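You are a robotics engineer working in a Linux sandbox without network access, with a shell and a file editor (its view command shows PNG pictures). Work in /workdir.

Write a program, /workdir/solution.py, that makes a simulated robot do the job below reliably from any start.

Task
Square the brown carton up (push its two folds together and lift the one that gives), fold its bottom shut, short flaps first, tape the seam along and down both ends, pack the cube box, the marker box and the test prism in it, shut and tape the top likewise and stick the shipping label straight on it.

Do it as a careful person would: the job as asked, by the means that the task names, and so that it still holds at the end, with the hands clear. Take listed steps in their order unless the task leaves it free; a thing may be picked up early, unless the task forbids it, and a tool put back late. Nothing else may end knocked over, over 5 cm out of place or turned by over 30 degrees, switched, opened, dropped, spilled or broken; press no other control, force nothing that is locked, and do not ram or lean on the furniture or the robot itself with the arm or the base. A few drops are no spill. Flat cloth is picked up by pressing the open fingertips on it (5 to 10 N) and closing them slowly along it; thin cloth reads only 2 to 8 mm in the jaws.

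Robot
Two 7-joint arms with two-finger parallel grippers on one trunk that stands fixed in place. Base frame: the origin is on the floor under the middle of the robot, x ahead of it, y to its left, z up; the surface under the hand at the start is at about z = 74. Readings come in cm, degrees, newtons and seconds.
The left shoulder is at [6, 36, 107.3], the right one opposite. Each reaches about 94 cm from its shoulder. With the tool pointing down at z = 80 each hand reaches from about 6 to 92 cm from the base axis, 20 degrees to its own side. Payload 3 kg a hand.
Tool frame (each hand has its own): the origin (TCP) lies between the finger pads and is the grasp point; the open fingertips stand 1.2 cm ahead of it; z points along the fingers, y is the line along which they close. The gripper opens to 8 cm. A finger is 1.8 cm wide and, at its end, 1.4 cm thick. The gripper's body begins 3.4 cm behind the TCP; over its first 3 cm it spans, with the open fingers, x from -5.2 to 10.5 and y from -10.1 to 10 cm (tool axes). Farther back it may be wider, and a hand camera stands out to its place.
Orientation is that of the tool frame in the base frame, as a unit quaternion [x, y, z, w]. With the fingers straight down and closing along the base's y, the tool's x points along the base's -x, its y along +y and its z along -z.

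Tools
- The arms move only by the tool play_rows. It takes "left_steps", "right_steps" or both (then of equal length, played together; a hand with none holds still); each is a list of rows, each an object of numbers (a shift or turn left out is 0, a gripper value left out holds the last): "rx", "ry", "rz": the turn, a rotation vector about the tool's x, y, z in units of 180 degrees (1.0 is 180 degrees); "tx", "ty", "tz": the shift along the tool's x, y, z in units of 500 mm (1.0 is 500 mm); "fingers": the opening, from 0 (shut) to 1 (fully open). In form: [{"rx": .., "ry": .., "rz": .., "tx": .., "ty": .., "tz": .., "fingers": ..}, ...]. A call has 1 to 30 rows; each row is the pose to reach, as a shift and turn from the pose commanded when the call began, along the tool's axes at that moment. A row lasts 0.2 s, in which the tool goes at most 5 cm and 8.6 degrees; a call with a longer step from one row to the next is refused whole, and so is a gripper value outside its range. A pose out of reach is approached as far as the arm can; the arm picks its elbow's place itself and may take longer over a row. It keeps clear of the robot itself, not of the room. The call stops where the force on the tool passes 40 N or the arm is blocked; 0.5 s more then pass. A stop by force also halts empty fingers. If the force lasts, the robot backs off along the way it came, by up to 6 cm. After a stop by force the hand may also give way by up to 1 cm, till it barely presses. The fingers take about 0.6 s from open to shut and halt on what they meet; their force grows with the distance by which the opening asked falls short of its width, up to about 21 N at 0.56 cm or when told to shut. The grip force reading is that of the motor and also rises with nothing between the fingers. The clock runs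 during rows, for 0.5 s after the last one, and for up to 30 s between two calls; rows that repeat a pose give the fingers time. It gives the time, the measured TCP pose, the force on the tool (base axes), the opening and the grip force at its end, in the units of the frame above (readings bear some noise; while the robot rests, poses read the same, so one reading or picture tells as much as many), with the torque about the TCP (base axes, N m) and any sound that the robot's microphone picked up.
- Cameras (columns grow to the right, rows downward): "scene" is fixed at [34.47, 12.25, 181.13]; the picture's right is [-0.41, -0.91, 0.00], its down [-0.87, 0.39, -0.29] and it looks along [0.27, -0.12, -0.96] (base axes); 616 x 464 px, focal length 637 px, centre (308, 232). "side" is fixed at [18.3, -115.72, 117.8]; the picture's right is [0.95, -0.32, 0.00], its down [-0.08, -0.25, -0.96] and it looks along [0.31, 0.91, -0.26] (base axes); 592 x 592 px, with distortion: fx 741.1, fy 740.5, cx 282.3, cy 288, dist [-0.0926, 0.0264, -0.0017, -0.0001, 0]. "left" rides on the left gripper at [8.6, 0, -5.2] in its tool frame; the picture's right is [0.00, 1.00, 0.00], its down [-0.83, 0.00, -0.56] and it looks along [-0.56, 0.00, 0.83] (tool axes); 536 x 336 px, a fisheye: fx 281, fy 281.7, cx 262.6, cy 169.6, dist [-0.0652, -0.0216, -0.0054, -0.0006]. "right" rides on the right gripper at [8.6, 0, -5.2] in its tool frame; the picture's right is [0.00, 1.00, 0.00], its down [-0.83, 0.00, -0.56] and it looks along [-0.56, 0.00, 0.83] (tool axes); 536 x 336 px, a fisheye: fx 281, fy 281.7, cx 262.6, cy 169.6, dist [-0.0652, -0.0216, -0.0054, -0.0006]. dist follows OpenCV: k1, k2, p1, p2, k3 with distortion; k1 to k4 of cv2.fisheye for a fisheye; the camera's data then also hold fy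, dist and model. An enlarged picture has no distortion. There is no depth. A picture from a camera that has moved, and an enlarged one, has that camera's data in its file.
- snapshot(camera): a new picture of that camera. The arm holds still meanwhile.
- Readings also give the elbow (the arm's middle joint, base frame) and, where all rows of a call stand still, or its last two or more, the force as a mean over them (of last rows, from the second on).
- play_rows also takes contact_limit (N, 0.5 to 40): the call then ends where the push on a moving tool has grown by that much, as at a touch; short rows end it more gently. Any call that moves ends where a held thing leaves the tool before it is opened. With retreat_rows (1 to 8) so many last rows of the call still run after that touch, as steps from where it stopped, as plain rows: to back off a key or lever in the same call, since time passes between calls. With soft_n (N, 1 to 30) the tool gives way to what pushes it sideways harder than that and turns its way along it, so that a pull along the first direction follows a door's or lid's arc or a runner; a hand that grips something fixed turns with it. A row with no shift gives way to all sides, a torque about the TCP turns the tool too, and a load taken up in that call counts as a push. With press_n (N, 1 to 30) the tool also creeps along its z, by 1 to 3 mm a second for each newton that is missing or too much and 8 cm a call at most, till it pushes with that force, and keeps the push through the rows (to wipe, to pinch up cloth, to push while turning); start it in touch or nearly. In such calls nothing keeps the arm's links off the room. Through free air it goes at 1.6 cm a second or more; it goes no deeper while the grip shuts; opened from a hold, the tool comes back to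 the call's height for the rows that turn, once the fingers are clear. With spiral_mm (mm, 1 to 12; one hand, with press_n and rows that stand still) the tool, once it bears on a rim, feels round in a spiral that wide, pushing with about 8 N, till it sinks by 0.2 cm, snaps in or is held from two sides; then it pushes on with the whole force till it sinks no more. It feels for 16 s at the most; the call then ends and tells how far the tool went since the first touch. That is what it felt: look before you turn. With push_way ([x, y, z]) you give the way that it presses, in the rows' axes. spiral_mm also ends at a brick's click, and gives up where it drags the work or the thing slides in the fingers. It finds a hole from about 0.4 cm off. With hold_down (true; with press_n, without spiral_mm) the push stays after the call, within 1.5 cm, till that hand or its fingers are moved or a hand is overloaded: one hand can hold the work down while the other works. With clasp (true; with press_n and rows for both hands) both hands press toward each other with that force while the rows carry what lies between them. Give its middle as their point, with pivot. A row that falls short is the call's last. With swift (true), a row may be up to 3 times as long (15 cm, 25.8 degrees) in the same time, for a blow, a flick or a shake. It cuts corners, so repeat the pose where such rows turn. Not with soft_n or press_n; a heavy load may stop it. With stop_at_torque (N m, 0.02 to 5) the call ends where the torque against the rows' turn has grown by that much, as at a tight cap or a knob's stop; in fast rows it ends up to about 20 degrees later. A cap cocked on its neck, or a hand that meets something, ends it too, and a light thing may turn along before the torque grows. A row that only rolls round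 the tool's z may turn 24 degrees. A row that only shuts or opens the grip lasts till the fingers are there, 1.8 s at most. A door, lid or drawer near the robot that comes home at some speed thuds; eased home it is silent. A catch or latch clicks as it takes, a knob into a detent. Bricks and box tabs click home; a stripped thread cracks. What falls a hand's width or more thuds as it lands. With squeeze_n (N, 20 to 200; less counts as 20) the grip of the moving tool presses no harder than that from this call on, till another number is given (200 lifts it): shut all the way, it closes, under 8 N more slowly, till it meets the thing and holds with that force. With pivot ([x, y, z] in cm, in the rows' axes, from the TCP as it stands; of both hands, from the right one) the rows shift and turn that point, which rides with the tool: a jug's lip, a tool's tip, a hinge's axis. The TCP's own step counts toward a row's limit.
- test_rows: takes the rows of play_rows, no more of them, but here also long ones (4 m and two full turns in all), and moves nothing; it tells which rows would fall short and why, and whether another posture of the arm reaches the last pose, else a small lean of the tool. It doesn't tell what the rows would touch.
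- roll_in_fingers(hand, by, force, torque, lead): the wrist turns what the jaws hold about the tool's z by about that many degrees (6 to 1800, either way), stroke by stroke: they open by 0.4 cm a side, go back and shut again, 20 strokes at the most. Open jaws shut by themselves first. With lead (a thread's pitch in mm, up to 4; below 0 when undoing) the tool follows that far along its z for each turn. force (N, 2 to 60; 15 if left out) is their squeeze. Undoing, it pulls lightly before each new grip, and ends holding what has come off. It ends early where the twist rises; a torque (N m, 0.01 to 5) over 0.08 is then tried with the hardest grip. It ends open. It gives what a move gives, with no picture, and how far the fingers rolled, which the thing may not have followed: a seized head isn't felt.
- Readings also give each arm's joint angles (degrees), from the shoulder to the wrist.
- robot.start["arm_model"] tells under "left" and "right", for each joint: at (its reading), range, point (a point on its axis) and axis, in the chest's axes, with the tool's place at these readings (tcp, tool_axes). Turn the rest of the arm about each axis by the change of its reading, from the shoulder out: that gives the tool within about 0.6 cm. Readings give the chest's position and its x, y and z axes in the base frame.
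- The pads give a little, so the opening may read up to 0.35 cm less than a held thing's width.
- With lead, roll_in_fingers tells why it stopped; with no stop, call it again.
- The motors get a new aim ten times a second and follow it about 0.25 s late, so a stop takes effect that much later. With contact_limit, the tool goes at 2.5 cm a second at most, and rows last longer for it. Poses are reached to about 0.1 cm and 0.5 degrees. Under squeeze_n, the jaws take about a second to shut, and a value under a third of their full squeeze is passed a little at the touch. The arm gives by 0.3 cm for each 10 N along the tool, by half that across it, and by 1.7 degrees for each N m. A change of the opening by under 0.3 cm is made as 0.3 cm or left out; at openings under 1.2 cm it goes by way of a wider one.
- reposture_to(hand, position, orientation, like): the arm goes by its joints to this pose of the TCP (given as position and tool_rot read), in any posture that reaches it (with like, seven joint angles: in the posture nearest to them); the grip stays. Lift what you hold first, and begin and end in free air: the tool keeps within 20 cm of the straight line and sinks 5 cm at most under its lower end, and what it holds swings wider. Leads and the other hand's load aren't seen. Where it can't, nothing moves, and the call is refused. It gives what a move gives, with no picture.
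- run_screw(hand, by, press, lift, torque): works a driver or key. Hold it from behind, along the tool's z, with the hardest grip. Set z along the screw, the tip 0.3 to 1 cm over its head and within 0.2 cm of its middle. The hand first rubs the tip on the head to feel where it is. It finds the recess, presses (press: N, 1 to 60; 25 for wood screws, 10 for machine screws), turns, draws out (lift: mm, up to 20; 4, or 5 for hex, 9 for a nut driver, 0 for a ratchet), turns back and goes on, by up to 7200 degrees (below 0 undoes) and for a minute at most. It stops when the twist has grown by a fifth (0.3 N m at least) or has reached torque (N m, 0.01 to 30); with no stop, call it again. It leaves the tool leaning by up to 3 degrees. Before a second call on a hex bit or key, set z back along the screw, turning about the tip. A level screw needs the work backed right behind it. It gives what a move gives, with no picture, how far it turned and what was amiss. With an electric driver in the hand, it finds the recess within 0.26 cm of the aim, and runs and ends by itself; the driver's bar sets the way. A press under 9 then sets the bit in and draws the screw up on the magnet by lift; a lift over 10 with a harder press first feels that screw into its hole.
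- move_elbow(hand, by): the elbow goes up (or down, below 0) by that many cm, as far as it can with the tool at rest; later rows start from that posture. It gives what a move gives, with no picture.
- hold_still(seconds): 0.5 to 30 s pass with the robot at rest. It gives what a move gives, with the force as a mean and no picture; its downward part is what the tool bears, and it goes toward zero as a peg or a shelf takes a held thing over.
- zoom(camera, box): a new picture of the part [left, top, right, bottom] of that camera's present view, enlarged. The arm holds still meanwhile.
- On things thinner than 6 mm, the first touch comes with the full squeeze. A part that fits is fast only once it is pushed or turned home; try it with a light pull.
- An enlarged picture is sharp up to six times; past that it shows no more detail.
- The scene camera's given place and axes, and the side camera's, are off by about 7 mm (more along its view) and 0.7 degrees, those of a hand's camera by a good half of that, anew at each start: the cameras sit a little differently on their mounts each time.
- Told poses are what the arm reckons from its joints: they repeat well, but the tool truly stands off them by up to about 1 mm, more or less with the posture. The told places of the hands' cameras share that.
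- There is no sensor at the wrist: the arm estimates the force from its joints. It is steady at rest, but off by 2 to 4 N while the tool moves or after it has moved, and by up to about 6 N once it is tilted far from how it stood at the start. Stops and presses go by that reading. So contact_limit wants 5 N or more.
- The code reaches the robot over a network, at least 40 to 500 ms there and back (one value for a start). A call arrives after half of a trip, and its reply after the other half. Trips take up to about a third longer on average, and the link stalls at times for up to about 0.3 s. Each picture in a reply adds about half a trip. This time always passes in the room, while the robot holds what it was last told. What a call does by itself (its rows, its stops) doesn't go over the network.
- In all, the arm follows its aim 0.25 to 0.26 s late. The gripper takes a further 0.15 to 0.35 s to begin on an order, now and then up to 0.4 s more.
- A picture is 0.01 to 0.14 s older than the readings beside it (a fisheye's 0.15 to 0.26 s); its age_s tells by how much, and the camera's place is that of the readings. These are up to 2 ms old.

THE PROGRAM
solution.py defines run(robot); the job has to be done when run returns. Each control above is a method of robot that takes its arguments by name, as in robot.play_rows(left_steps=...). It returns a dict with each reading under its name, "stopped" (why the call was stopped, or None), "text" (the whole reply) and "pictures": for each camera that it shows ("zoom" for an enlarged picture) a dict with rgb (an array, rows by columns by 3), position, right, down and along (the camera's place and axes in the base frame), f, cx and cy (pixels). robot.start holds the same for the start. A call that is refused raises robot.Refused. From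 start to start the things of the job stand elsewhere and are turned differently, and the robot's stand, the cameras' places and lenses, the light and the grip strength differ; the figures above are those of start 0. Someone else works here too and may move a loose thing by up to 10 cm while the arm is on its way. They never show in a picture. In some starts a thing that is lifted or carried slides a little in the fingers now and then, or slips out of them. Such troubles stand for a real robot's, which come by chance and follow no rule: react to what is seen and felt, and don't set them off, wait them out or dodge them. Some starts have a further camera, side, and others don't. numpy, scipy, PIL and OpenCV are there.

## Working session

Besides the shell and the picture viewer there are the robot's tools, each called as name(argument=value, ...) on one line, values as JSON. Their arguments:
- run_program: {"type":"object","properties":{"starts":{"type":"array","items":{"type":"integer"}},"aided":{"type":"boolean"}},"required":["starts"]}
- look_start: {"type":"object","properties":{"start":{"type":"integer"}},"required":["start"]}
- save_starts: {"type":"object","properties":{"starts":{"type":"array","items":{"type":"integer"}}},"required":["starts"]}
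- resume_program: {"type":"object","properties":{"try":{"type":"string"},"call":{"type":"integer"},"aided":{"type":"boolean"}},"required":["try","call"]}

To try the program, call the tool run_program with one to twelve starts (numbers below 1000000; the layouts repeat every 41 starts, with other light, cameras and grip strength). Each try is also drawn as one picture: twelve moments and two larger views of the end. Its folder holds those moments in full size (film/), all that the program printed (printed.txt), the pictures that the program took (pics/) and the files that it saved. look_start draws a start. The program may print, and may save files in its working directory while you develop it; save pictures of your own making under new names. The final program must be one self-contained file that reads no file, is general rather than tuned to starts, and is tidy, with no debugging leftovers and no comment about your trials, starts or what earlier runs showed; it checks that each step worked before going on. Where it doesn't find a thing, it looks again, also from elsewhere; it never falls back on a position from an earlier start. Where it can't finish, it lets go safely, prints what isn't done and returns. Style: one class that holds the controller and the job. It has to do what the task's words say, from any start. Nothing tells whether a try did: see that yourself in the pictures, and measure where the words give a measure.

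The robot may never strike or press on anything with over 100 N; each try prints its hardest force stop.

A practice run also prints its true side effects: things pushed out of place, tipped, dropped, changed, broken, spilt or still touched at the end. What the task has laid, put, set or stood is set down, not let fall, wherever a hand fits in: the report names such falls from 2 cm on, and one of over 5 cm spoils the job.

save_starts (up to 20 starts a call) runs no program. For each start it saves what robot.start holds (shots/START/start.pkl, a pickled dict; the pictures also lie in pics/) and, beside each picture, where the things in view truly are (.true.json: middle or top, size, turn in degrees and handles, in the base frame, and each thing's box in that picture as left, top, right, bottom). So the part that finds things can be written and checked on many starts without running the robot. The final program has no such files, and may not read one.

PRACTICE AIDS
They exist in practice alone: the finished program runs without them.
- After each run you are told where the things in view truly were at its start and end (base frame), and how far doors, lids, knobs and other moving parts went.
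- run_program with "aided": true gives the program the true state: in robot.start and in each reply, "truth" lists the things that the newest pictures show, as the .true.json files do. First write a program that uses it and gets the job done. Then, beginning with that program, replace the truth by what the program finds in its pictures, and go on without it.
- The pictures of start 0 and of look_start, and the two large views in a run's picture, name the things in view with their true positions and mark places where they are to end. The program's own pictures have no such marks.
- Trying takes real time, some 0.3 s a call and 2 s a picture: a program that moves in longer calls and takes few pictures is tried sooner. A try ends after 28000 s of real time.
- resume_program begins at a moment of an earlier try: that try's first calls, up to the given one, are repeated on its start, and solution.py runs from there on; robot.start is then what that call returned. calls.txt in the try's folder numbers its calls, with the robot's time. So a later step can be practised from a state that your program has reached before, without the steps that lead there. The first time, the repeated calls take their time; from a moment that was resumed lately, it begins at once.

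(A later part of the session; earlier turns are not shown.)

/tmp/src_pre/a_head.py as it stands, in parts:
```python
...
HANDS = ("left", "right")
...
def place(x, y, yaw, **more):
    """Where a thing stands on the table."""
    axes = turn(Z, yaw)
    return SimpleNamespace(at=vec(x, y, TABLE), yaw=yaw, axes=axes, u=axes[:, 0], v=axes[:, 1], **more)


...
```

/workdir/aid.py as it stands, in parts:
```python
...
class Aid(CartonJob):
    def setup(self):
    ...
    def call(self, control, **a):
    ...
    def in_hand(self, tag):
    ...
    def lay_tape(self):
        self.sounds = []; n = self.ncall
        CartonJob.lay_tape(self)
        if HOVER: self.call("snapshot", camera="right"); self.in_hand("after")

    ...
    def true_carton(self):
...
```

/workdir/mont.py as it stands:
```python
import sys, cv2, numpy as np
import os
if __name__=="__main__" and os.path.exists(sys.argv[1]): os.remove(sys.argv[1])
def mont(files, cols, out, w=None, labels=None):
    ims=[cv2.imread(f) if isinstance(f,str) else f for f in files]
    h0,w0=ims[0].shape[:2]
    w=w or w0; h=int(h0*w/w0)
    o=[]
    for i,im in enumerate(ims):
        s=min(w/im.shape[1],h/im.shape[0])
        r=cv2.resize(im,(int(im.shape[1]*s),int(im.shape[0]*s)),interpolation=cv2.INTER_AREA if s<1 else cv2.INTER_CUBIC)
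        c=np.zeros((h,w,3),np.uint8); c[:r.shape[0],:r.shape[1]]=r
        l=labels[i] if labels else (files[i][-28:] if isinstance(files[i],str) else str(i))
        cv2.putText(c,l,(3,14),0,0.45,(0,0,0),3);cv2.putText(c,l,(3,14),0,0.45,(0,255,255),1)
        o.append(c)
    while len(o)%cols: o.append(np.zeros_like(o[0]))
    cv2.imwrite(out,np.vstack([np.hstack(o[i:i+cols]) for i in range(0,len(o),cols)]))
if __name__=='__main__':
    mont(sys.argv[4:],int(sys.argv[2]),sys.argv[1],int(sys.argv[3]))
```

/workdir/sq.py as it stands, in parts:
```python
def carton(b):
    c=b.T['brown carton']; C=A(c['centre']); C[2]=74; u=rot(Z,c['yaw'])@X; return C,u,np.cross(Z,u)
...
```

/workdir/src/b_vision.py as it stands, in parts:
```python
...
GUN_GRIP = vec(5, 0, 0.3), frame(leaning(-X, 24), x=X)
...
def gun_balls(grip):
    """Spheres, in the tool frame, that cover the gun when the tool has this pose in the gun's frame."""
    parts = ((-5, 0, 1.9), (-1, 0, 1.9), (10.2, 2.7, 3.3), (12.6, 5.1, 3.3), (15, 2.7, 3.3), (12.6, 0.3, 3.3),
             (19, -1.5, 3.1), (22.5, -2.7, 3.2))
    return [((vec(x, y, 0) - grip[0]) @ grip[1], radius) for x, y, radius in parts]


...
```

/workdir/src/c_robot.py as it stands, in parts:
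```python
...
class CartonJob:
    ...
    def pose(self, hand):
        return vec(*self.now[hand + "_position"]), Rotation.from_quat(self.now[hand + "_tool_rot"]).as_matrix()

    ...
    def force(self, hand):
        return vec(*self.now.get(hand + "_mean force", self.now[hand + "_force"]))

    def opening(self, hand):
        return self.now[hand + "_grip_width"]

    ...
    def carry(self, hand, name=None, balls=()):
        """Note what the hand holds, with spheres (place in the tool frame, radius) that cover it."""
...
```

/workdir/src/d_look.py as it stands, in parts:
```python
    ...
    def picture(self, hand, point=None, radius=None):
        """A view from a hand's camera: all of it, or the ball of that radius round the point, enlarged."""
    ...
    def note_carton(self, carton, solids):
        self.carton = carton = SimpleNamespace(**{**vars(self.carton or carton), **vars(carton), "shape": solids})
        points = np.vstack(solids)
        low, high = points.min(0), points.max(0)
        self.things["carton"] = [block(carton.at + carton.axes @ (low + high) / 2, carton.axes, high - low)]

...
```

```bash
cd /workdir && P=runs/084_start122/pics; python mont.py v/a.png 3 420 $P/473_right.png $P/483_right.png $P/490_right.png $P/510_right.png $P/524_zoom.png $P/525_zoom.png $P/528_right.png $P/567_zoom.png $P/568_zoom.png $P/571_left.png $P/572_right.png $P/585_zoom.png
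```

```text
(no output)
```

View /workdir/v/a.png

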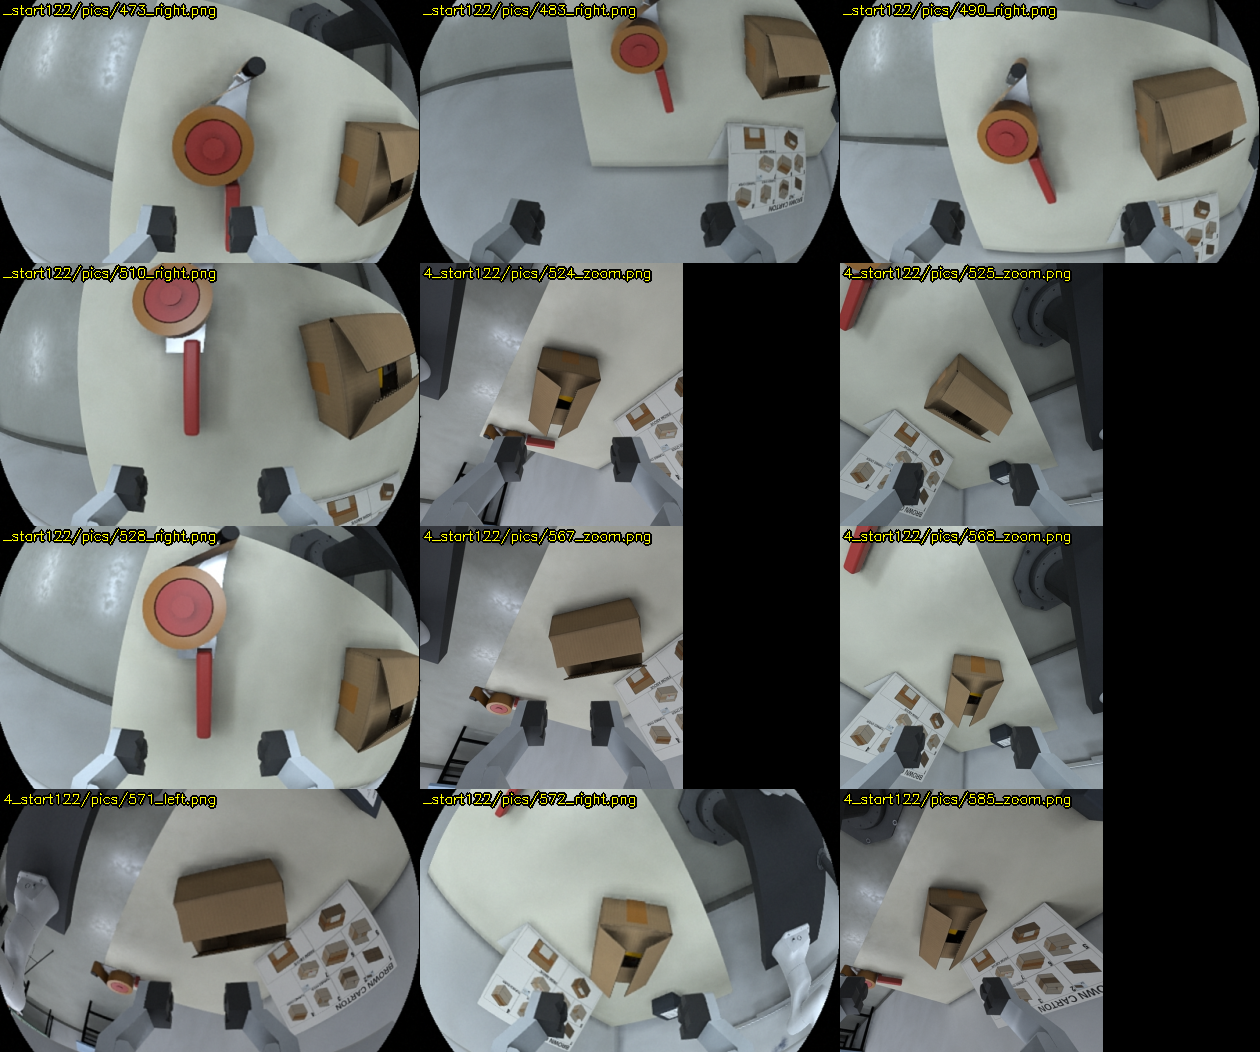

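```bash
cd /workdir && cat aid.py | head -90; grep -n "tape2" runs/081_start69/log.txt | head -3; awk '/== tape2/{f=1} f' runs/081_start69/log.txt | head -60 | cut -c1-210
```

```text
# ================================================================ development wrapper
import pickle, base64, traceback, time as _time
np.set_printoptions(precision=1, suppress=True, linewidth=200)


class Aid(CartonJob):
    def setup(self):
        self.T, self.ncall, self.saved, self.stage = {}, getattr(self, "ncall", 0), [], ""
        self.sounds, self.barred, self.taken_at = [], [], getattr(self, 'taken_at', {})
        for arm in self.arm.values():
            if len(arm.link) == 36:
                arm.link, arm.radius = np.insert(arm.link, 14, 4), np.insert(arm.radius, 14, 5.4)
                arm.ball = np.insert(arm.ball, 14, arm.point[4] - 4.3 * arm.axis[5], axis=0)
                arm.ball[10], arm.radius[10] = arm.point[4] - 8.5 * arm.axis[5], 5.3

    def call(self, control, **a):
        try:
            r = CartonJob.call(self, control, **a)
        except self.robot.Refused as e:
            self.say("REFUSED %s %s %s: %s" % (control, a.get("hand"), np.round(a.get("like", 0)), str(e)[:200]), LOUDPLAN or control == "play_rows"); raise
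        except Stopped as e:
            self.ncall += 1; self.say("!! %d %s: %s" % (self.ncall, e, self.now["stopped"])); raise
        self.ncall += 1
        for t in r.get("truth") or []:
            name = t["name"].replace("brown carton ", ""); old = self.T.get(name)
            if old and "centre" in t and (name in ITEMS and self.stage != "pack" and "2" not in self.stage and self.stage not in ("label", "tidy") or name == "label feeder") \
                    and np.linalg.norm(np.subtract(t["centre"], old["centre"])) > 1:
                self.say("JUMP %s %s -> %s calls %d..%d" % (name, old["centre"], t["centre"], old["n"], self.ncall))
            self.T[name] = dict(t, n=self.ncall)
        skip = ("hardest press", "stops so far", "stopped in", "time", "left_", "right_", "chest", "left joints", "right joints")
        extra = [l for l in r["text"].split("\n") if not l.startswith(skip)]
        if control in ("play_rows", "reposture_to", "hold_still", "move_elbow"):
            line = "%d %s t%.0f " % (self.ncall, control[:4], r["time"]) + " ".join(
                "%s%s F%s g%.2f q%s" % (h[0], self.pose(h)[0], self.force(h), self.opening(h), self.joints(h).round().astype(int)) for h in HANDS)
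            LOG.write(line + (" !%s %s" % (r["stopped"], extra) if r["stopped"] or extra else "") + "\n"); LOG.flush()
            usual = r["stopped"] and ("as much as was asked" in r["stopped"] or "held thing left" in r["stopped"])
            if r["stopped"] and not usual or [e for e in extra if "heard" not in e] or "thud" in r["text"]:
                self.say("! %d %s %s" % (self.ncall, (r["stopped"] or "")[:90], " ".join(extra)[:120]))
        return r

    def say(self, text, loud=True):
        LOG.write("## " + text + "\n"); LOG.flush()
        if loud: print(text)

    def develop(self, hand, picture):
        view = CartonJob.develop(self, hand, picture)
        self.saved.append((self.ncall, self.stage, hand, picture, {k: v for k, v in self.now.items() if k not in ("pictures", "truth")},
                           {k: t for k, t in self.T.items() if t["n"] == self.ncall}))
        return view

    def plan(self, keep=None, **paths):
        cost, traces = CartonJob.plan(self, keep, **paths)
        self.costs = getattr(self, "costs", []) + [cost]
        self.say("plan %s %.1f %s" % (list(paths), cost, [t[0].round().astype(int) for t in traces.values()]), False)
        return cost, traces

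    def prepare(self, *choices):
        self.costs = []
        try:
            best = CartonJob.prepare(self, *choices)
            import sys; who = sys._getframe(1).f_code.co_name
            if HOVER and who in ("open_walls", "drag_flat", "clasp", "pinch_and_stand", "at_long_flaps", "fold_short_flap", "swivel", "lay_tape", "stow_item", "stick_label"):
                for hand in choices[best]:
                    self.picture(hand); self.saved[-1] += (who, self.carton)
                t = self.T.get("inside"); self.say("hover %s est %s y%.0f | %s" % (who, self.carton.at[:2], self.carton.yaw, self.true_carton()), False)
                self.in_hand(who)
            return best
        finally:
            if min(self.costs) > 12: self.say("costs %s" % np.minimum(self.costs, 999).round().astype(int), LOUDPLAN)

    def in_hand(self, tag):
        for hand in HANDS:
            t = self.T.get({"tape gun": "red tape gun", "label": "shipping label"}.get(self.held[hand], self.held[hand]))
            if t and t["n"] > self.ncall - 3:
                p, R = self.pose(hand)
                if self.held[hand] == "tape gun":
                    G = lambda x: GUN_GRIP[0] + GUN_GRIP[1] @ R.T @ (np.ravel(x)[:3] - p)
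                    self.say("gun %s handle %s centre %s" % (tag, G(t.get("handles", t["centre"])), G(t["centre"])), LOUD)
                else:
                    self.say("held %s %s y%s t%s" % (self.held[hand], R.T @ (t["centre"] - p), t["yaw"], t["tilt"]), LOUD)

    def attempt(self, action, *a, **k):
        def told():
            try: action(*a, **k)
            except Stopped as e:
                self.say("STOPPED %d in %s: %s" % (self.ncall, action.__name__, str(e)[:150])); raise
        return CartonJob.attempt(self, told)

599:## == tape2 call 503 t 1249 cpu 8
## == tape2 call 503 t 1249 cpu 8
## plan ['left'] 0.6 [array([ 16,   8,   2, 121,  -4,  47,  36])]
## plan ['left'] 0.6 [array([ 16,   8,   2, 121,  -4,  47,  36])]
504 repo t1251 l[ 61.4  19.4 100. ] F[ 0.3  0.9 -0.6] g7.97 q[ 17   8   0 121  -3  47  36] r[ 49.8 -31.1 101.8] F[-2.  -2.  -0.3] g7.99 q[ 10 -15  -5 144   5  50 -85]
505 play t1252 l[ 61.4  19.3 100. ] F[-0.   1.4 -1.7] g7.97 q[ 17   8   0 121  -4  47  36] r[ 49.8 -31.2 101.8] F[-2.1 -2.  -0.4] g7.99 q[ 10 -15  -5 144   5  50 -85]
## plan ['left'] 5.9 [array([-82, -70, 114, 124, 123,   5,  49])]
## plan ['left'] 1.7 [array([ -3,  35,  53, 116,  13,   6,  35])]
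## plan ['left'] 2.0 [array([   7,   17,   13,  131, -118,   36, -128])]
## plan ['left'] 1.7 [array([ -3,  35,  53, 116,  13,   6,  35])]
## plan ['left'] 2.4 [array([  -6,   18,   27,  132, -119,   39,   50])]
## plan ['left'] 2.0 [array([  -3,   35,   53,  116,   12,    6, -144])]
## plan ['left'] 1.7 [array([  14,   17,    6,  131, -118,   34,   53])]
## plan ['left'] 2.0 [array([  -3,   35,   53,  116,   12,    6, -144])]
## plan ['left'] 2.4 [array([  -6,   18,   27,  132, -119,   39,   50])]
507 repo t1256 l[62.4 23.4 94.1] F[-1.1  0.1 -3. ] g7.97 q[  6  13  12 126 -60  43  42] r[ 49.8 -31.2 101.8] F[-2.1 -1.3  0.1] g7.99 q[ 10 -15  -5 144   5  50 -85]
508 repo t1258 l[61.8 19.5 89.6] F[-1.9  3.  -1.6] g7.97 q[  -5   18   26  132 -118   38   50] r[ 49.8 -31.2 101.8] F[-0.9 -2.4  0.9] g7.99 q[ 10 -15  -5 144   5  50 -85]
509 play t1260 l[64.3 20.2 82.1] F[-0.8  2.4 -1.3] g3.48 q[  -4   32   23  125 -128   44   56] r[ 49.8 -31.2 101.8] F[-0.5 -2.   1.1] g7.99 q[ 10 -15  -5 144   5  50 -85]
510 play t1266 l[66.7 20.9 83.5] F[1.8 1.4 1.1] g0.05 q[  -5   32   22  122 -127   41   53] r[ 49.8 -31.2 101.8] F[-0.1 -0.8  0.2] g7.99 q[ 10 -15  -5 144   5  50 -85]
511 play t1267 l[66.7 20.9 83.5] F[1.2 0.9 1.4] g0.05 q[  -5   32   22  122 -127   41   53] r[ 49.8 -31.2 101.8] F[-0.1 -0.8  0.2] g7.99 q[ 10 -15  -5 144   5  50 -85]
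512 play t1271 l[71.9 22.4 91.5] F[ 0.   0.1 -1.1] g0.05 q[-16  29  29 113 -67  27 -10] r[ 49.8 -31.2 101.8] F[ 0.  -0.5  1. ] g7.99 q[ 10 -15  -5 144   5  50 -85]
513 play t1274 l[ 71.8  22.4 102.5] F[ 1.2  1.3 -0.9] g0.05 q[-24  19  40 113 -50  34 -25] r[ 49.8 -31.2 101.8] F[ 1.5 -1.1  0.8] g7.99 q[ 10 -15  -5 144   5  50 -85]
## plan ['left', 'right'] 2.5 [array([  -4,   36,   54,  116,    9,    6, -142]), array([   6,    7,   -9,  127,   27,   56, -123])]
514 repo t1278 l[ 54.3 -15.7  98.7] F[ 2.9  3.6 -0.8] g0.05 q[  -5   37   55  116    5    5 -138] r[ 49.8 -31.2 101.8] F[-0.4 -1.1 -0.5] g7.99 q[ 10 -15  -5 144   5  50 -85]
515 repo t1280 l[ 54.3 -15.7  98.7] F[ 2.7  3.3 -1.1] g0.05 q[  -5   37   55  116    5    5 -138] r[ 58.  -33.7  96.2] F[-2.7 -1.4  3. ] g7.99 q[   8    7  -12  126   28   56 -123]
516 play t1282 l[ 54.2 -15.8  93.8] F[ 2.7  3.4 -0.7] g0.05 q[  -2   42   51  116    2    1 -140] r[ 58.  -33.6  96.2] F[-2.5 -0.6  2. ] g7.99 q[   8    7  -12  127   28   56 -123]
517 play t1286 l[ 53.7 -13.1  87.2] F[ 1.8  2.4 -1.7] g0.05 q[   1   44   44  118    0   -1 -140] r[ 58.  -33.6  96.2] F[-2.3 -0.   1.8] g7.99 q[   8    7  -12  127   28   56 -123]
518 play t1290 l[ 53.7 -13.1  87.2] F[ 1.8  2.4 -1.9] g0.05 q[   1   44   44  118    0   -1 -140] r[ 55.3 -20.6  87.8] F[-0.8 -2.   1.3] g2.45 q[  16   14   -2  132   37   39 -119]
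519 play t1292 l[ 53.7 -13.1  87.1] F[ 3.3  3.8 -4. ] g0.05 q[   1   44   44  118    0   -1 -140] r[ 55.4 -20.6  86. ] F[-3.2 -0.3  7.3] g2.42 q[  15   16   -2  132   39   37 -121]
520 play t1296 l[ 53.1 -10.4  88. ] F[ 2.5  2.7 -1.3] g2.04 q[   1   38   42  121    3    4 -140] r[ 55.3 -20.6  86. ] F[-1.7 -0.6  7. ] g2.45 q[  15   16   -2  132   39   37 -121]
521 play t1299 l[ 51.1  -0.5 100.3] F[ 3.   1.6 -0.6] g2.04 q[ -15    7   53  129   14   32 -143] r[ 55.3 -20.6  86. ] F[-1.8  0.5  6.3] g2.45 q[  15   16   -2  132   39   37 -121]
522 play t1301 l[ 51.1  -0.5 100.3] F[ 3.   1.5 -0.8] g2.04 q[ -15    7   53  129   14   32 -143] r[ 55.3 -20.7  89.2] F[-1.6 -1.3  0.2] g2.45 q[  16   12   -2  133   36   41 -117]
## plan ['right'] 0.7 [array([ 16,  10,   0, 134,   0,  36, -86])]
523 repo t1304 l[ 43.8  28.  115. ] F[ 1.   0.7 -3. ] g2.04 q[ 11 -35  -2 142   6  68 -51] r[ 55.3 -20.7  89.2] F[-1.5 -0.4  1.3] g2.45 q[  16   12   -2  133   36   41 -117]
524 repo t1306 l[ 43.8  28.  115. ] F[ 1.3  0.3 -2.6] g2.04 q[ 11 -35  -2 142   6  68 -51] r[ 55.6 -22.   90. ] F[-1.2  0.5 -0.5] g2.45 q[ 17  10  -1 134   0  36 -86]
525 play t1312 l[ 43.8  28.  115. ] F[ 0.8 -0.6 -2.9] g2.04 q[ 11 -35  -2 142   6  68 -51] r[ 54.6 -17.6  87. ] F[0.7 0.3 0.1] g0.70 q[ 19  14   1 134   0  32 -81]
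526 play t1319 l[ 43.8  28.  115. ] F[ 2.4 -0.5 -2.1] g2.04 q[ 11 -35  -2 142   6  68 -51] r[ 54.2 -15.8  87. ] F[-1.   0.1  0.3] g4.20 q[ 20  15   3 133  -1  32 -78]
527 play t1326 l[ 43.8  28.  115. ] F[ 0.9  1.3 -1.9] g2.04 q[ 11 -35  -2 142   6  68 -51] r[ 54.8 -18.1  85.7] F[-1.4  0.8  7.4] g4.20 q[ 17  16   3 134  -1  30 -81]
528 play t1332 l[ 43.8  28.  115. ] F[ 2.3  1.2 -2.1] g2.04 q[ 11 -35  -2 142   6  68 -51] r[ 53.6 -12.7  87.7] F[ 1.  -1.8 -0.8] g4.20 q[ 20  15   6 132  -2  34 -74]
529 play t1336 l[ 43.8  28.  115. ] F[ 2.2  1.3 -2.1] g2.04 q[ 11 -35  -2 142   6  68 -51] r[ 53.5 -12.7  96.9] F[-0.8 -0.5 -0.1] g4.20 q[ 20   4   6 129   0  46 -76]
530 repo t1337 l[ 39.7   9.9 115. ] F[ 1.1 -1.3 -1.3] g2.04 q[ 28 -29   7 137   7  64 -26] r[ 53.5 -12.7  96.9] F[-0.6 -0.4 -0.7] g4.20 q[ 20   4   6 129   0  46 -76]
531 repo t1340 l[ 39.7  10.  115. ] F[ 1.3  0.3 -2. ] g2.04 q[ 28 -29   7 137   7  64 -26] r[ 39.6 -36.  115. ] F[ 0.4 -0.8 -0.4] g4.20 q[  4 -44  -6 147   3  72 -60]
532 hold t1341 l[ 39.7  10.  115. ] F[ 1.3  0.3 -2. ] g2.04 q[ 28 -29   7 137   7  64 -26] r[ 39.7 -36.  115. ] F[ 0.4 -0.8 -0.2] g4.20 q[  4 -44  -6 147   3  72 -60]
## saw [ 50.7 -18. ] y-77.9 o91.8 f[89. 90. 93. 91.] s0.84 | C[58.7, -16.4, 79.2] y-78 t90 I[50.7, -18.1, 74.8] w[88.8] b-,90,90,- t90,90,90,90 
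535 hold t1343 l[ 39.7  10.  115. ] F[ 1.3  0.3 -2. ] g2.04 q[ 28 -29   7 137   7  64 -26] r[ 39.7 -36.  115. ] F[ 0.4 -0.8 -0.2] g4.20 q[  4 -44  -6 147   3  72 -60]
## FAILED in label call 537: on
    skew = self.label_skew()
  File "solution.py", line 2418, in label_skew
    s = CartonJob.label_skew(self); t = self.T["shipping label"]
  File "solution.py", line 2245, in label_skew
    values, agree = fit(views, [self.filled_mask(view, "white") for view in views],
                                ~~~~~~~~~~~~~~~~^^^^^^^^^^^^^^^
TypeError: CartonJob.filled_mask() missing 1 required positional argument: 'gap'

Traceback (most recent call last):
  File "solution.py", line 2472, in run
    step()
    ~~~~^^
  File "solution.py", line 2256, in put_label_on
    skew = self.label_skew()
  File "solution.py", line 2418, in label_skew
```

```bash
cd /workdir && grep -v "^## plan" runs/081_start69/log.txt | awk '/^(39[89]|4[0-3][0-9]) /{f=1} /^43[3-9] /{f=0} f' | sed -E 's/ q\[[^]]*\]//g' | cut -c1-200 | head -48; sed -n '/^GUN_/,/^def gun_boxes/p' src/b_vision.py | head -50
```

```text
399 repo t972 l[ 39.7  10.  115. ] F[1.6 1.2 0. ] g7.99 r[ 55.5 -58.4  99.2] F[-2.  -0.7  3.2] g7.97
400 hold t973 l[ 39.7  10.  115. ] F[1.6 1.2 0. ] g7.99 r[ 55.5 -58.3  99.2] F[-1.4 -1.   3.5] g7.97
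402 repo t977 l[ 49.  -10.7  96. ] F[ 2.8 -1.3 -1.8] g7.99 r[ 55.5 -58.3  99.2] F[-0.9 -1.1  2.5] g7.97
403 repo t979 l[ 49.  -10.7  96. ] F[ 3.3 -2.1  0.2] g7.99 r[ 58.9 -44.5  97.9] F[-0.5 -1.4  1.9] g7.97
404 repo t982 l[ 49.  -10.7  96. ] F[ 2.2 -1.1 -0.4] g7.99 r[ 71.5 -62.9 122.7] F[-0.9  0.5 -1.2] g7.97
405 repo t983 l[ 49.  -10.7  96. ] F[ 1.5  0.2 -1.2] g7.99 r[ 64.2 -63.1  98.1] F[-0.8  0.7  0.9] g7.97
406 repo t984 l[ 49.  -10.7  96. ] F[ 2.6  1.2 -1.1] g7.99 r[ 55.4 -58.4  89.2] F[-0.5  0.2  1.1] g7.97
## costs [21]
407 play t987 l[ 49.  -10.7  96. ] F[ 3.3  1.4 -1.1] g7.99 r[ 55.3 -58.4  77.2] F[-0.6 -1.4  1.2] g5.47
408 play t988 l[ 49.  -10.7  96. ] F[ 3.1  1.2 -0.9] g7.99 r[ 55.3 -58.4  77.2] F[-0.9 -1.5  1.1] g2.21
409 play t992 l[ 49.  -10.6  86.6] F[ 1.3 -0.3  6.5] g4.92 r[ 55.3 -58.4  77.2] F[-0.8 -1.5  1.3] g2.21
410 play t994 l[ 49.  -10.6  85.8] F[-0.1  1.3 10.3] g4.87 r[ 55.3 -58.4  77.2] F[-1.1 -1.5  1.4] g2.21
411 play t1000 l[ 49.  -10.6  85.8] F[-0.4  1.3 11.4] g4.90 r[ 56.1 -44.7  94.8] F[-0.8  0.2 -4.3] g2.21
412 move t1001 l[ 49.  -10.7  85.8] F[-0.6  3.1 12.1] g4.90 r[ 56.1 -44.6  94.7] F[ 1.5  1.6 -4.6] g2.21
413 play t1005 l[ 49.  -10.4  85.8] F[-1.6  7.6 10.8] g4.92 r[ 56.9 -49.1  89.8] F[ 0.9 -9.1 20.3] g2.33 !None ['heard: rip']
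414 play t1010 l[ 49.1 -10.4  85.8] F[-0.1  7.2 11.7] g4.99 r[ 56.6 -47.   96.7] F[-0.2 -0.6 -4.5] g2.52
415 play t1013 l[ 49.1 -10.5  85.8] F[2.1 3.6 9.8] g4.99 r[ 56.8 -48.9  89.8] F[ 0.6 -6.9 16.4] g2.35
416 play t1018 l[ 49.1 -10.4  85.8] F[1.9 6.5 9.9] g4.99 r[ 56.5 -47.   96.7] F[-1.5 -0.4 -4.3] g2.50
417 play t1021 l[ 49.1 -10.5  85.8] F[2.3 5.8 9.6] g4.99 r[ 56.9 -48.6  89.1] F[ 0.8 -1.2 -1.8] g2.23
418 play t1026 l[ 49.1 -10.5  85.8] F[ 0.5  5.8 10.5] g4.99 r[ 56.6 -46.9  96.7] F[ 0.6  0.7 -5.6] g2.45 !None ['heard: rip']
419 play t1032 l[ 49.1 -10.5  85.8] F[ 0.7  5.2 10.4] g4.99 r[ 54.  -34.4 105. ] F[ 0.9 -2.2 -5.9] g2.23
420 move t1034 l[ 49.1 -10.5  85.8] F[ 0.7  5.3 10.3] g4.99 r[ 54.  -34.2 105. ] F[ 0.7 -0.3 -5.8] g2.28
421 play t1038 l[ 49.1 -10.5  85.8] F[ 0.9  5.  10.1] g4.99 r[ 53.9 -34.3 103.1] F[-0.5 -1.9 -4. ] g2.28
422 play t1039 l[ 49.1 -10.5  85.8] F[ 0.8  4.9 10.3] g4.99 r[ 53.9 -34.3 103.1] F[-0.6 -1.8 -4.2] g2.28
423 play t1041 l[ 49.1 -10.5  85.8] F[ 0.7  5.  10.3] g4.99 r[ 53.4 -31.6 102.9] F[ 2.6 -4.  -5.5] g2.52 !None ['heard: snap, rip']
424 play t1046 l[ 49.1 -10.5  85.8] F[ 0.6  5.1 10.4] g4.99 r[ 51.8 -23.9 102.7] F[ 2.9 -7.  -4.1] g3.62
425 play t1048 l[ 49.1 -10.5  85.8] F[ 0.8  4.9 10.3] g4.99 r[ 53.3 -31.5 103.6] F[ 0.9 -0.  -6.7] g2.54
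426 play t1053 l[ 49.1 -10.5  85.8] F[ 0.5  5.4 10.4] g4.99 r[ 51.8 -23.9 102.5] F[ 4.4 -6.2 -5.3] g3.62
427 play t1056 l[ 49.1 -10.5  85.8] F[ 0.8  5.2 10.2] g4.99 r[ 53.3 -31.5 103.6] F[-0.1 -1.2 -6.1] g2.54
428 play t1060 l[ 49.1 -10.5  85.8] F[ 0.5  5.4 10.3] g4.99 r[ 51.8 -23.9 102.4] F[ 4.4 -7.  -5.1] g3.58 !None ['heard: snap']
429 play t1063 l[ 49.1 -10.5  85.8] F[ 0.8  5.1 10.1] g4.99 r[ 53.3 -31.5 103.5] F[ 0.3  0.  -6.4] g2.52
## STOPPED 429 in lay_tape: the tape does not take on the first half
430 play t1066 l[ 49.1 -10.5  85.8] F[ 0.9  4.9 10.1] g4.99 r[ 50.6 -32.1 112. ] F[ 0.5  1.9 -5.3] g2.21
431 play t1069 l[ 48.9 -10.4 101. ] F[ 2.7  0.3 -2.7] g4.99 r[ 50.6 -32.1 112. ] F[-1.2  2.  -3.9] g2.21
432 move t1070 l[ 48.9 -10.4 101. ] F[ 2.5  0.4 -2.2] g4.99 r[ 50.7 -32.1 112. ] F[-1.2  0.4 -3.3] g2.21
GUN_LEVEL = 2.9
GUN_RED = [cuboid((-6.3, -1, GUN_LEVEL - 1.35), (6.3, 1, GUN_LEVEL + 1.35)), disc(12.3, 2.8, 3.4, 2 * GUN_LEVEL)]
ROLLER, ROLLER_RADIUS = vec(23.4, -3.45, 0), 1.3
GUN_BALANCE = vec(10, 1.7, 0)
GUN_GRIP = vec(5, 0, 0.3), frame(leaning(-X, 24), x=X)


def gun_boxes(gun):
```

```bash
cd /workdir; grep -h "^## gun .* handle" runs/0[67]*/log.txt runs/08[01]*/log.txt | awk '{$1="";print}' | sort | uniq -c | sort -k1nr | head -24; sed -n '90,175p' aid.py | cut -c1-220
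```

```text
      2  gun after handle [-0.5 0. -0.1] centre [ 8.8 1.7 -0. ]
      1  gun after handle [-0.2 -0. 0.1] centre [9.1 1.6 0.1]
      1  gun after handle [-0.3 -0.1 0. ] centre [9.1 1.6 0.1]
      1  gun after handle [-0.4 0. -0. ] centre [ 8.9 1.8 -0. ]
      1  gun after handle [-0.5 0.1 -0.1] centre [ 8.9 1.7 -0. ]
      1  gun after handle [-0.7 -0. -0.6] centre [ 8.7 1.7 -0.3]
      1  gun lay_tape handle [-0.1 -0. 0. ] centre [9.2 1.6 0. ]
      1  gun lay_tape handle [-0.3 -0. 0. ] centre [9.1 1.7 0.1]
      1  gun lay_tape handle [-0.3 -0.1 0.1] centre [9. 1.5 0.1]
      1  gun lay_tape handle [-0.5 -0. -0.1] centre [ 8.9 1.7 -0.1]
      1  gun lay_tape handle [-0.5 -0. -0.1] centre [8.9 1.7 0. ]
      1  gun lay_tape handle [-0.5 0.1 -0.1] centre [ 8.9 1.8 -0. ]
      1  gun lay_tape handle [-0.6 -0. -0. ] centre [ 8.7 1.7 -0. ]
      1  gun lay_tape handle [-0.7 -0. -0.7] centre [ 8.7 1.6 -0.3]

    def lay_tape(self):
        self.sounds = []; n = self.ncall
        CartonJob.lay_tape(self)
        if HOVER: self.call("snapshot", camera="right"); self.in_hand("after")

    def bare_stretches(self):
        b = CartonJob.bare_stretches(self); self.say("bare %d" % b, LOUD or b); return b

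    def lies_in_carton(self, name):
        b = CartonJob.lies_in_carton(self, name); self.say("in carton %s %s" % (b, self.true_items()), LOUD or not b); return b

    def label_skew(self):
        s = CartonJob.label_skew(self); t = self.T["shipping label"]
        self.say("skew %.1f true %s %.0f" % (s, (vec(*t["centre"]) - self.carton.at) @ self.carton.axes, wrap(t["yaw"] + 90 - self.T["brown carton"]["yaw"]))); return s

    def true_carton(self):
        T = {k: t for k, t in self.T.items() if t["n"] > self.ncall - 3}
        o = ""
        if "brown carton" in T: t = T["brown carton"]; o += "C%s y%.0f t%d " % (t["centre"], t["yaw"], t["tilt"])
        if "inside" in T: o += "I%s " % T["inside"]["top"]
        o += "w%s " % [T[k + " wall"]["now"] for k in ("left", "right") if k + " wall" in T][:1]
        for e in ("bottom", "top"):
            o += e[0] + ",".join("%.0f" % T[k]["now"] if k in T else "-" for k in (s + " " + e + " flap" for s in ("front", "right", "back", "left"))) + " "
        return o

    def look_at_carton(self, *a, **k):
        try:
            c = CartonJob.look_at_carton(self, *a, **k)
        except RuntimeError:
            self.say("LOST " + self.true_carton()); raise
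        self.say("saw %s y%.1f o%.1f f%s s%.2f | %s" % (c.at[:2], c.yaw, c.opening, c.flaps.round(), c.score, self.true_carton()), False)
        return c

    def find_item(self, views, name):
        f, t = CartonJob.find_item(self, views, name), self.T.get(name)
        if self.stage != "survey":
            self.say("item %s %s true %s" % (name, f and "%s y%.0f s%.2f" % (f.at[:2], f.yaw, f.score), t and (t["centre"], t["yaw"])), LOUD)
        return f

    def true_items(self):
        c = self.carton
        return " ".join("%s%s y%.0f t%s" % (n[:4], (vec(*t["centre"]) - c.at) @ c.axes, wrap(t["yaw"] - c.yaw, 180), t.get("tilt"))
                        for n, t in self.T.items() if n in ITEMS and t["n"] > self.ncall - 3)

    def survey(self):
        CartonJob.survey(self)
        o = "tab %.0f %.0f %.0f leaf %s cam %s %s" % (self.near_edge, self.left_end, self.right_end, self.leaflet and self.leaflet.at[:2],
                                                      self.camera["left"].error, self.camera["right"].error)
        for f, n, dy, per in [(self.carton, "brown carton", 0, 360), (self.gun, "red tape gun", 0, 360), (self.label, "shipping label", -90, 360)] + [
                (self.items.get(n), n, 90 * (n == "test prism"), 180) for n in ITEMS]:
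            t = self.T.get(n)
            o += " %s:" % n[-6:] + ("NONE" if f is None else "-" if t is None else "%s%.0f" % (
                f.at[:2] - np.ravel(t.get("handles", t["centre"]))[:2], wrap(f.yaw - t["yaw"] - dy, per)))
        self.say(o, LOUD)

    def stages(self):
        return list(zip("survey room square stand splay short long tape turn pack short2 long2 tape2 label tidy".split(), self.steps().values()))

    def state(self):
        return {k: v for k, v in vars(self).items() if k not in ("robot", "now", "saved", "T")}

    def run(self):
        steps = self.stages(); names = [n for n, _ in steps]; done = []
        try:
            for name, step in steps[names.index(FIRST) if FIRST else 0:names.index(LAST) + 1 if LAST else None]:
                self.stage = name; t0 = _time.process_time()
                step()
                pickle.dump(self.state(), open("state_%s.pkl" % name, "wb"))
                self.say("== %s call %d t %.0f cpu %.0f" % (name, self.ncall, self.now["time"], _time.process_time() - t0), False); done.append("%s %d" % (name, self.ncall))
        except Exception as e:
            self.say("FAILED in %s call %d: %s" % (self.stage, self.ncall, traceback.format_exc()[-420:] if not isinstance(e, RuntimeError) else e))
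            LOG.write(traceback.format_exc()); LOG.flush()
            pickle.dump(self.state(), open("state_failed.pkl", "wb"))
            if isinstance(e, RuntimeError): self.give_up()
        print("done:", ", ".join(done))
        pickle.dump(self.saved, open("views.pkl", "wb"))


def run(robot):
    global LOG
    LOG = open("log.txt", "w")
    if STATE:
        job = Aid.__new__(Aid); vars(job).update(pickle.loads(base64.b64decode(STATE))); job.robot, job.now = robot, robot.start
    else:
        job = Aid(robot)
```

```bash
cd /workdir && sed -n '175,200p' aid.py | cut -c1-200; cat > pr1.py <<'E'

def run(robot):
    global LOG
    LOG = open("log.txt", "w")
    job = Aid.__new__(Aid); vars(job).update(pickle.loads(base64.b64decode(STATE) if 0 else __import__("zlib").decompress(base64.b64decode(STATE)))); job.robot, job.now = robot, robot.start
    job.setup(); job.stage = "tape2"; job.aim = {h: job.pose(h) for h in HANDS}
    print(robot.start["text"][-500:])
    job.carry("right", "tape gun", gun_balls(GUN_GRIP))
    def look(tag):
        job.picture("right"); job.call("snapshot", camera="scene"); job.in_hand(tag)
        t = job.T.get("red tape gun"); print(tag, job.pose("right")[0], job.force("right"), job.opening("right"), job.true_carton()[:60], t and (t["yaw"], t["tilt"]))
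    look("start")
    job.things = {}; job.left_end = 57
    c = place(*job.T["inside"]["top"][:2], job.T["brown carton"]["yaw"]); job.note_carton(c, job.carton.shape)
    move = job.move
    def moved(**k):
        move(**k); look("m%d" % job.ncall)
    job.move = moved
    try: job.lay_tape()
    except Stopped as e: print("STOP", e)
    pickle.dump(job.saved, open("views.pkl", "wb"))
E
./mk from=081_start69:long2 pr1.py
```

```text
        job = Aid(robot)
    job.setup()
    job.run()
resume 081_start69 call 386
```

resume_program(try="084_start122", call=483, aided=true)

```text
start 122: the program ran to its end; ended at 1289 s after 28 calls; force stops 1, the hardest at 42 N; side effects: parcel gun is still touched; parcel back top is still touched; picture: runs/085_start122/film.png
truly, at the start (base frame, cm): brown carton middle [55.0, 7.3, 74.2], turned -74.0 degrees; cube box middle [43.2, 25.7, 75.5], turned -100.0 degrees; brown carton inside top [50.7, 6.0, 82.3], turned -74.0 degrees; marker box middle [44.2, 44.8, 75.7], turned 163.0 degrees; test prism middle [53.4, 26.2, 75.8], turned -44.0 degrees; shipping label middle [60.2, 40.5, 81.5], turned -80.0 degrees; label feeder middle [62.7, 40.9, 77.7], turned -80.0 degrees; brown carton back top flap middle [68.3, -5.5, 75.1], turned to 0.0 degrees (shut 90.0, open 0.0); brown carton back wall middle [59.5, -8.1, 75.1], turned to 178.0 degrees (shut 90.0, open 0.0); brown carton front top flap middle [63.8, 9.8, 74.2], turned to 0.0 degrees (shut 90.0, open 0.0); brown carton left top flap middle [62.6, 12.6, 74.8], turned to 0.0 degrees (shut 90.0, open 0.0); brown carton right top flap middle [68.7, -8.5, 74.5], turned to -0.0 degrees (shut 90.0, open 0.0); brown carton left wall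 middle [54.2, 10.1, 74.8], turned to 2.0 degrees (shut 90.0, open 0.0); brown carton right wall middle [60.3, -11.0, 74.5], turned to 2.0 degrees (shut 90.0, open 0.0); leaflet middle [90.6, -3.6, 87.3], turned -92.0 degrees; brown carton back bottom flap middle [50.7, -10.6, 75.1], turned to 0.0 degrees (shut 90.0, open 0.0)
truly, at the end (base frame, cm): brown carton middle [65.8, -7.2, 79.2], turned -112.0 degrees; cube box middle [60.3, 3.7, 76.2], turned -20.0 degrees; brown carton inside top [58.2, -4.1, 74.8], turned -112.0 degrees; marker box middle [57.3, -4.0, 76.0], turned 150.0 degrees; test prism middle [56.8, -3.4, 79.6], turned -122.0 degrees; shipping label middle [60.2, 40.5, 81.5], turned -80.0 degrees; brown carton back top flap middle [54.2, -3.0, 84.5], turned to 87.5 degrees (shut 90.0, open 0.0); brown carton front top flap middle [62.8, -5.9, 86.8], turned to 52.4 degrees (shut 90.0, open 0.0); brown carton right top flap middle [55.3, -10.8, 83.8], turned to 91.6 degrees (shut 90.0, open 0.0); brown carton left top flap middle [61.0, 2.2, 83.9], turned to 89.5 degrees (shut 90.0, open 0.0); red tape gun middle [51.9, -21.2, 93.3], turned 146.0 degrees; brown carton back wall middle [50.5, -1.4, 79.2], turned to 91.9 degrees (shut 90.0, open 0.0); brown carton right wall middle [53.8, -14.6, 79.2], turned to 88.1 degrees (shut 90.0, open 0.0); brown carton right bottom flap middle [55.3, -10.8, 74.5], turned to 89.7 degrees (shut 90.0, open 0.0); brown carton back bottom flap middle [54.2, -3.0, 74.2], turned to 90.0 degrees (shut 90.0, open 0.0); brown carton front bottom flap middle [62.0, -5.6, 74.2], turned to 90.0 degrees (shut 90.0, open 0.0)
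truly, parts that move: brown carton back top flap turns from 90 (shut) to 0 (open) degrees: 0 at the start, -88.7 to 90.3 on the way, 87.5 at the end; brown carton back wall turns from 90 (shut) to 0 (open) degrees: 178 at the start, 45 to 178 on the way, 91.9 at the end; brown carton front top flap turns from 90 (shut) to 0 (open) degrees: 0 at the start, -92.2 to 90.3 on the way, 52.4 at the end; brown carton left top flap turns from 90 (shut) to 0 (open) degrees: 0 at the start, 0 to 139.4 on the way, 89.5 at the end; brown carton right top flap turns from 90 (shut) to 0 (open) degrees: -0 at the start, -2.3 to 151 on the way, 91.6 at the end; brown carton left wall turns from 90 (shut) to 0 (open) degrees: 2 at the start, 2 to 135 on the way, 88.1 at the end; brown carton right wall turns from 90 (shut) to 0 (open) degrees: 2 at the start, 2 to 135 on the way, 88.1 at the end; brown carton back bottom flap turns from 90 (shut) to 0 (open) degrees: 0 at the start, -94.3 to 90.3 on the way, 90 at the end
8, 22.28, 132.0]
right_position: [57.61, -40.78, 94.85]
right_tool_rot: [-0.114, 0.831, 0.074, 0.539]
right_force: [-1.5, -2.0, -3.1]
right_torque: [0.23, 0.12, 0.13]
right_grip_width: 2.19
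right_gripper_force: 21.7
right_joint angles: [-105.2, 79.2, 77.7, 140.9, -155.6, 19.7, 69.7]
right_elbow: [5.49, -68.39, 111.49]
right joints allow a turn about the tool's z of: [70.0, -290.0]
chest position: [-0.02, -0.01, 107.32]
chest axes: [[1.0, -0.0001, 0.0002], [0.0001, 1.0, 0.0], [-0.0002, 0.0, 1.0]]
gun start handle [-0.7 -0.1  0.2] centre [ 8.6  1.7 -0.2]
start [ 57.6 -40.8  94.8] [-1.5 -2.  -3.1] 2.19 C[58.9, -13.8, 79.2] y-74 t90 I[51.1, -16.0, 74.8] w[88.1] b (16.0, 92)
gun m390 handle [ 3.8 -0.1  0.3] centre [13.1  2.2  0.1]
m390 [ 59.1 -45.   89.9] [  3.3 -14.1  27.4] 2.32 C[58.8, -13.5, 79.2] y-74 t90 I[51.0, -15.8, 74.8] w[88.1] b (103.0, 91)
gun m393 handle [ 3.3 -0.3  0.1] centre [12.2  2.9  0.4]
m393 [ 58.5 -42.8  96.7] [ 0.  -5.9 -4.5] 2.53 C[58.6, -13.4, 79.2] y-76 t90 I[50.7, -15.4, 74.8] w[88.1] b (109.0, 90)
gun m396 handle [ 3.4 -0.1  0.1] centre [12.6  2.2  0.3]
m396 [ 54.9 -30.4 105. ] [-0.7 -7.3 -2. ] 2.3 C[58.6, -13.6, 79.2] y-76 t90 I[50.7, -15.6, 74.8] w[88.1] b (-108.0, 89)
gun m401 handle [ 3.4 -0.1  0.1] centre [12.5  2.3  0.3]
m401 [ 54.9 -30.4 103. ] [-0.9 -5.2 -0.9] 2.32 C[58.6, -13.6, 79.2] y-76 t90 I[50.7, -15.6, 74.8] w[88.1] b (-107.0, 89)
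gun m404 handle [ 3.6 -0.3  0.1] centre [12.4  3.1  0.5]
m404 [ 54.2 -27.7 102.8] [ 0.3 -8.4 -4. ] 2.58 C[58.6, -13.6, 79.2] y-76 t90 I[50.7, -15.6, 74.8] w[88.1] b (-88.0, 87)
gun m407 handle [ 4.2 -0.6  0. ] centre [11.3  5.8  0.6]
m407 [ 52.1 -20.2 102.6] [  4.  -13.2  -2.2] 3.71 C[58.6, -13.5, 79.2] y-76 t90 I[50.7, -15.5, 74.8] w[88.1] b (-82.0, 82)
gun m411 handle [4.7 0.  0.1] centre [14.   1.7  0.5]
m411 [ 51.8 -19.9 102.5] [-2.4 -4.9 -2.7] 2.21 C[65.7, -7.2, 79.2] y-111 t90 I[58.1, -4.2, 74.8] w[88.1] b9 (148.0, 87)
! 414 stopped in row 4 (left hand): the force on the tool passed its limit at 42 N (the readings 
STOP a move was stopped (stopped in row 4 (left hand): the force on the tool passed its limit at 42 N (the readings are from after the stop); the commanded pose is now the measured one)
```

```bash
cd /workdir && P=runs/085_start122/pics; python mont.py v/a.png 3 420 $(ls $P/*right.png | head -6); sed -n '/^def fit/,/^def [a-z_]*(/p' src/b_vision.py | head -50; sed -n '/^def gun_boxes/,/^# /p' src/b_vision.py | head -24; grep -n "GUN_GRIP" src/*.py | cut -c1-150
```

```text
def fit(views, masks, model, start, spread, reaches=(3, 3, 3, 2, 2, 1.2, 1.2, 0.7, 0.7, 0.5, 0.5)):
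    """Fit a model's outline to masks; gives its values and the share of the rim that then agrees.

    model(values, view) gives convex solids; `spread` is how far each value may be from `start`.
    """
    start, spread = np.asarray(start, float), np.asarray(spread, float)
    values, agree = start.copy(), 0.0
    for reach in reaches:
        rows, misses = [], []
        for view, mask in zip(views, masks):
            solids = model(values, view)
            drawn, at, a, b, share, normal = outline(view, solids)
            if len(at) < 8:
                continue
            points = np.vstack(solids)
            scale = view.focal[0] / np.mean((points - view.position) @ view.axes[:, 2])
            offsets = np.linspace(-reach, reach, 21) * scale
            lines = at[:, None] + normal[:, None] * offsets[:, None]
            misses.append(sample((mask - drawn) * (1 - view.hidden), lines).mean(1) * 2 * reach)
            pixels, slopes = project(view, points), []
            for nudge in np.eye(len(values)) * 0.02:
                moved = (project(view, np.vstack(model(values + nudge, view))) - pixels) / 0.02 / scale
                slopes.append(((moved[a] * (1 - share) + moved[b] * share) * normal).sum(1))
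            rows.append(np.transpose(slopes))
        if not rows:
            return start, 0.0
        rows, misses = np.vstack(rows), np.concatenate(misses)
        weight = 1 / (1 + (misses / (0.3 * reach if reach < 1 else reach)) ** 2) ** 2 / reach ** 2
        values += np.linalg.solve((rows.T * weight) @ rows + np.diag(spread ** -2),
                                  (rows.T * weight) @ misses + (start - values) / spread ** 2)
        agree = np.mean(np.abs(misses) < 0.6 * reach)
    return values, agree


def resampled(view, axes, focal, centre, size):
def gun_boxes(gun):
    """The lying gun as obstacles: handle, roll and nose."""
    parts = (((0, 0, 2.3), 0, (13, 2.4, 4.6)), ((12.6, 2.7, 2.9), 0, (10, 10, 5.8)),
             ((12.6, 2.7, 2.9), 45, (10, 10, 5.8)), ((20.7, -1.8, 2.9), -25, (9, 3.6, 5.8)))
    return [block(gun.at + gun.axes @ at, gun.axes @ turn(Z, yaw), size) for at, yaw, size in parts]


def gun_balls(grip):
    """Spheres, in the tool frame, that cover the gun when the tool has this pose in the gun's frame."""
    parts = ((-5, 0, 1.9), (-1, 0, 1.9), (10.2, 2.7, 3.3), (12.6, 5.1, 3.3), (15, 2.7, 3.3), (12.6, 0.3, 3.3),
             (19, -1.5, 3.1), (22.5, -2.7, 3.2))
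    return [((vec(x, y, 0) - grip[0]) @ grip[1], radius) for x, y, radius in parts]


# The label lies on its feeder with its free end toward +x; the leaflet leans back toward +x.
src/b_vision.py:226:GUN_GRIP = vec(5, 0, 0.3), frame(leaning(-X, 24), x=X)
src/g_tape.py:6:        return gun.at + GUN_LEVEL * Z + gun.axes @ GUN_GRIP[0], gun.axes @ GUN_GRIP[1]
src/g_tape.py:26:        self.carry("right", None, gun_balls(GUN_GRIP))
src/g_tape.py:157:            poses.append((at + axes @ (GUN_GRIP[0] - nose), axes @ GUN_GRIP[1]))
src/g_tape.py:168:        self.carry("right", "tape gun", gun_balls(GUN_GRIP))
src/g_tape.py:188:        return roller + axes @ (GUN_GRIP[0] - ROLLER), axes @ GUN_GRIP[1]
```

View /workdir/v/a.png

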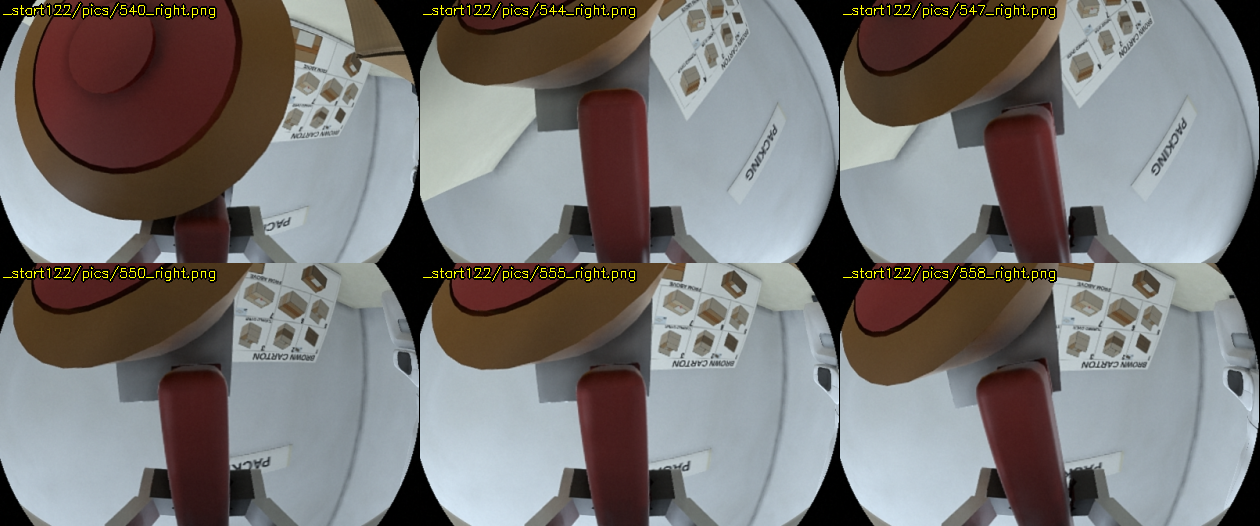

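```bash
cd /workdir && for s in 104 112; do ls runs/084_start$s/pics/*right.png | awk -F'/' '{split($4,a,"_"); if(a[1]>440) printf "%s ",a[1]}'; echo; done; python mont.py v/a.png 4 320 $(ls runs/084_start104/pics/*right.png | awk -F'/' '{split($4,a,"_"); if(a[1]>470) print}' | head -8) $(ls runs/084_start112/pics/*right.png | awk -F'/' '{split($4,a,"_"); if(a[1]>440) print}' | head -16)
```

```text
492 507 513 516 519 522 525 542 552 564 578 626 668 680 
474 491 497 500 503 506 509 520 525 528 531 534 537 554 564 583 631 673 686 
```

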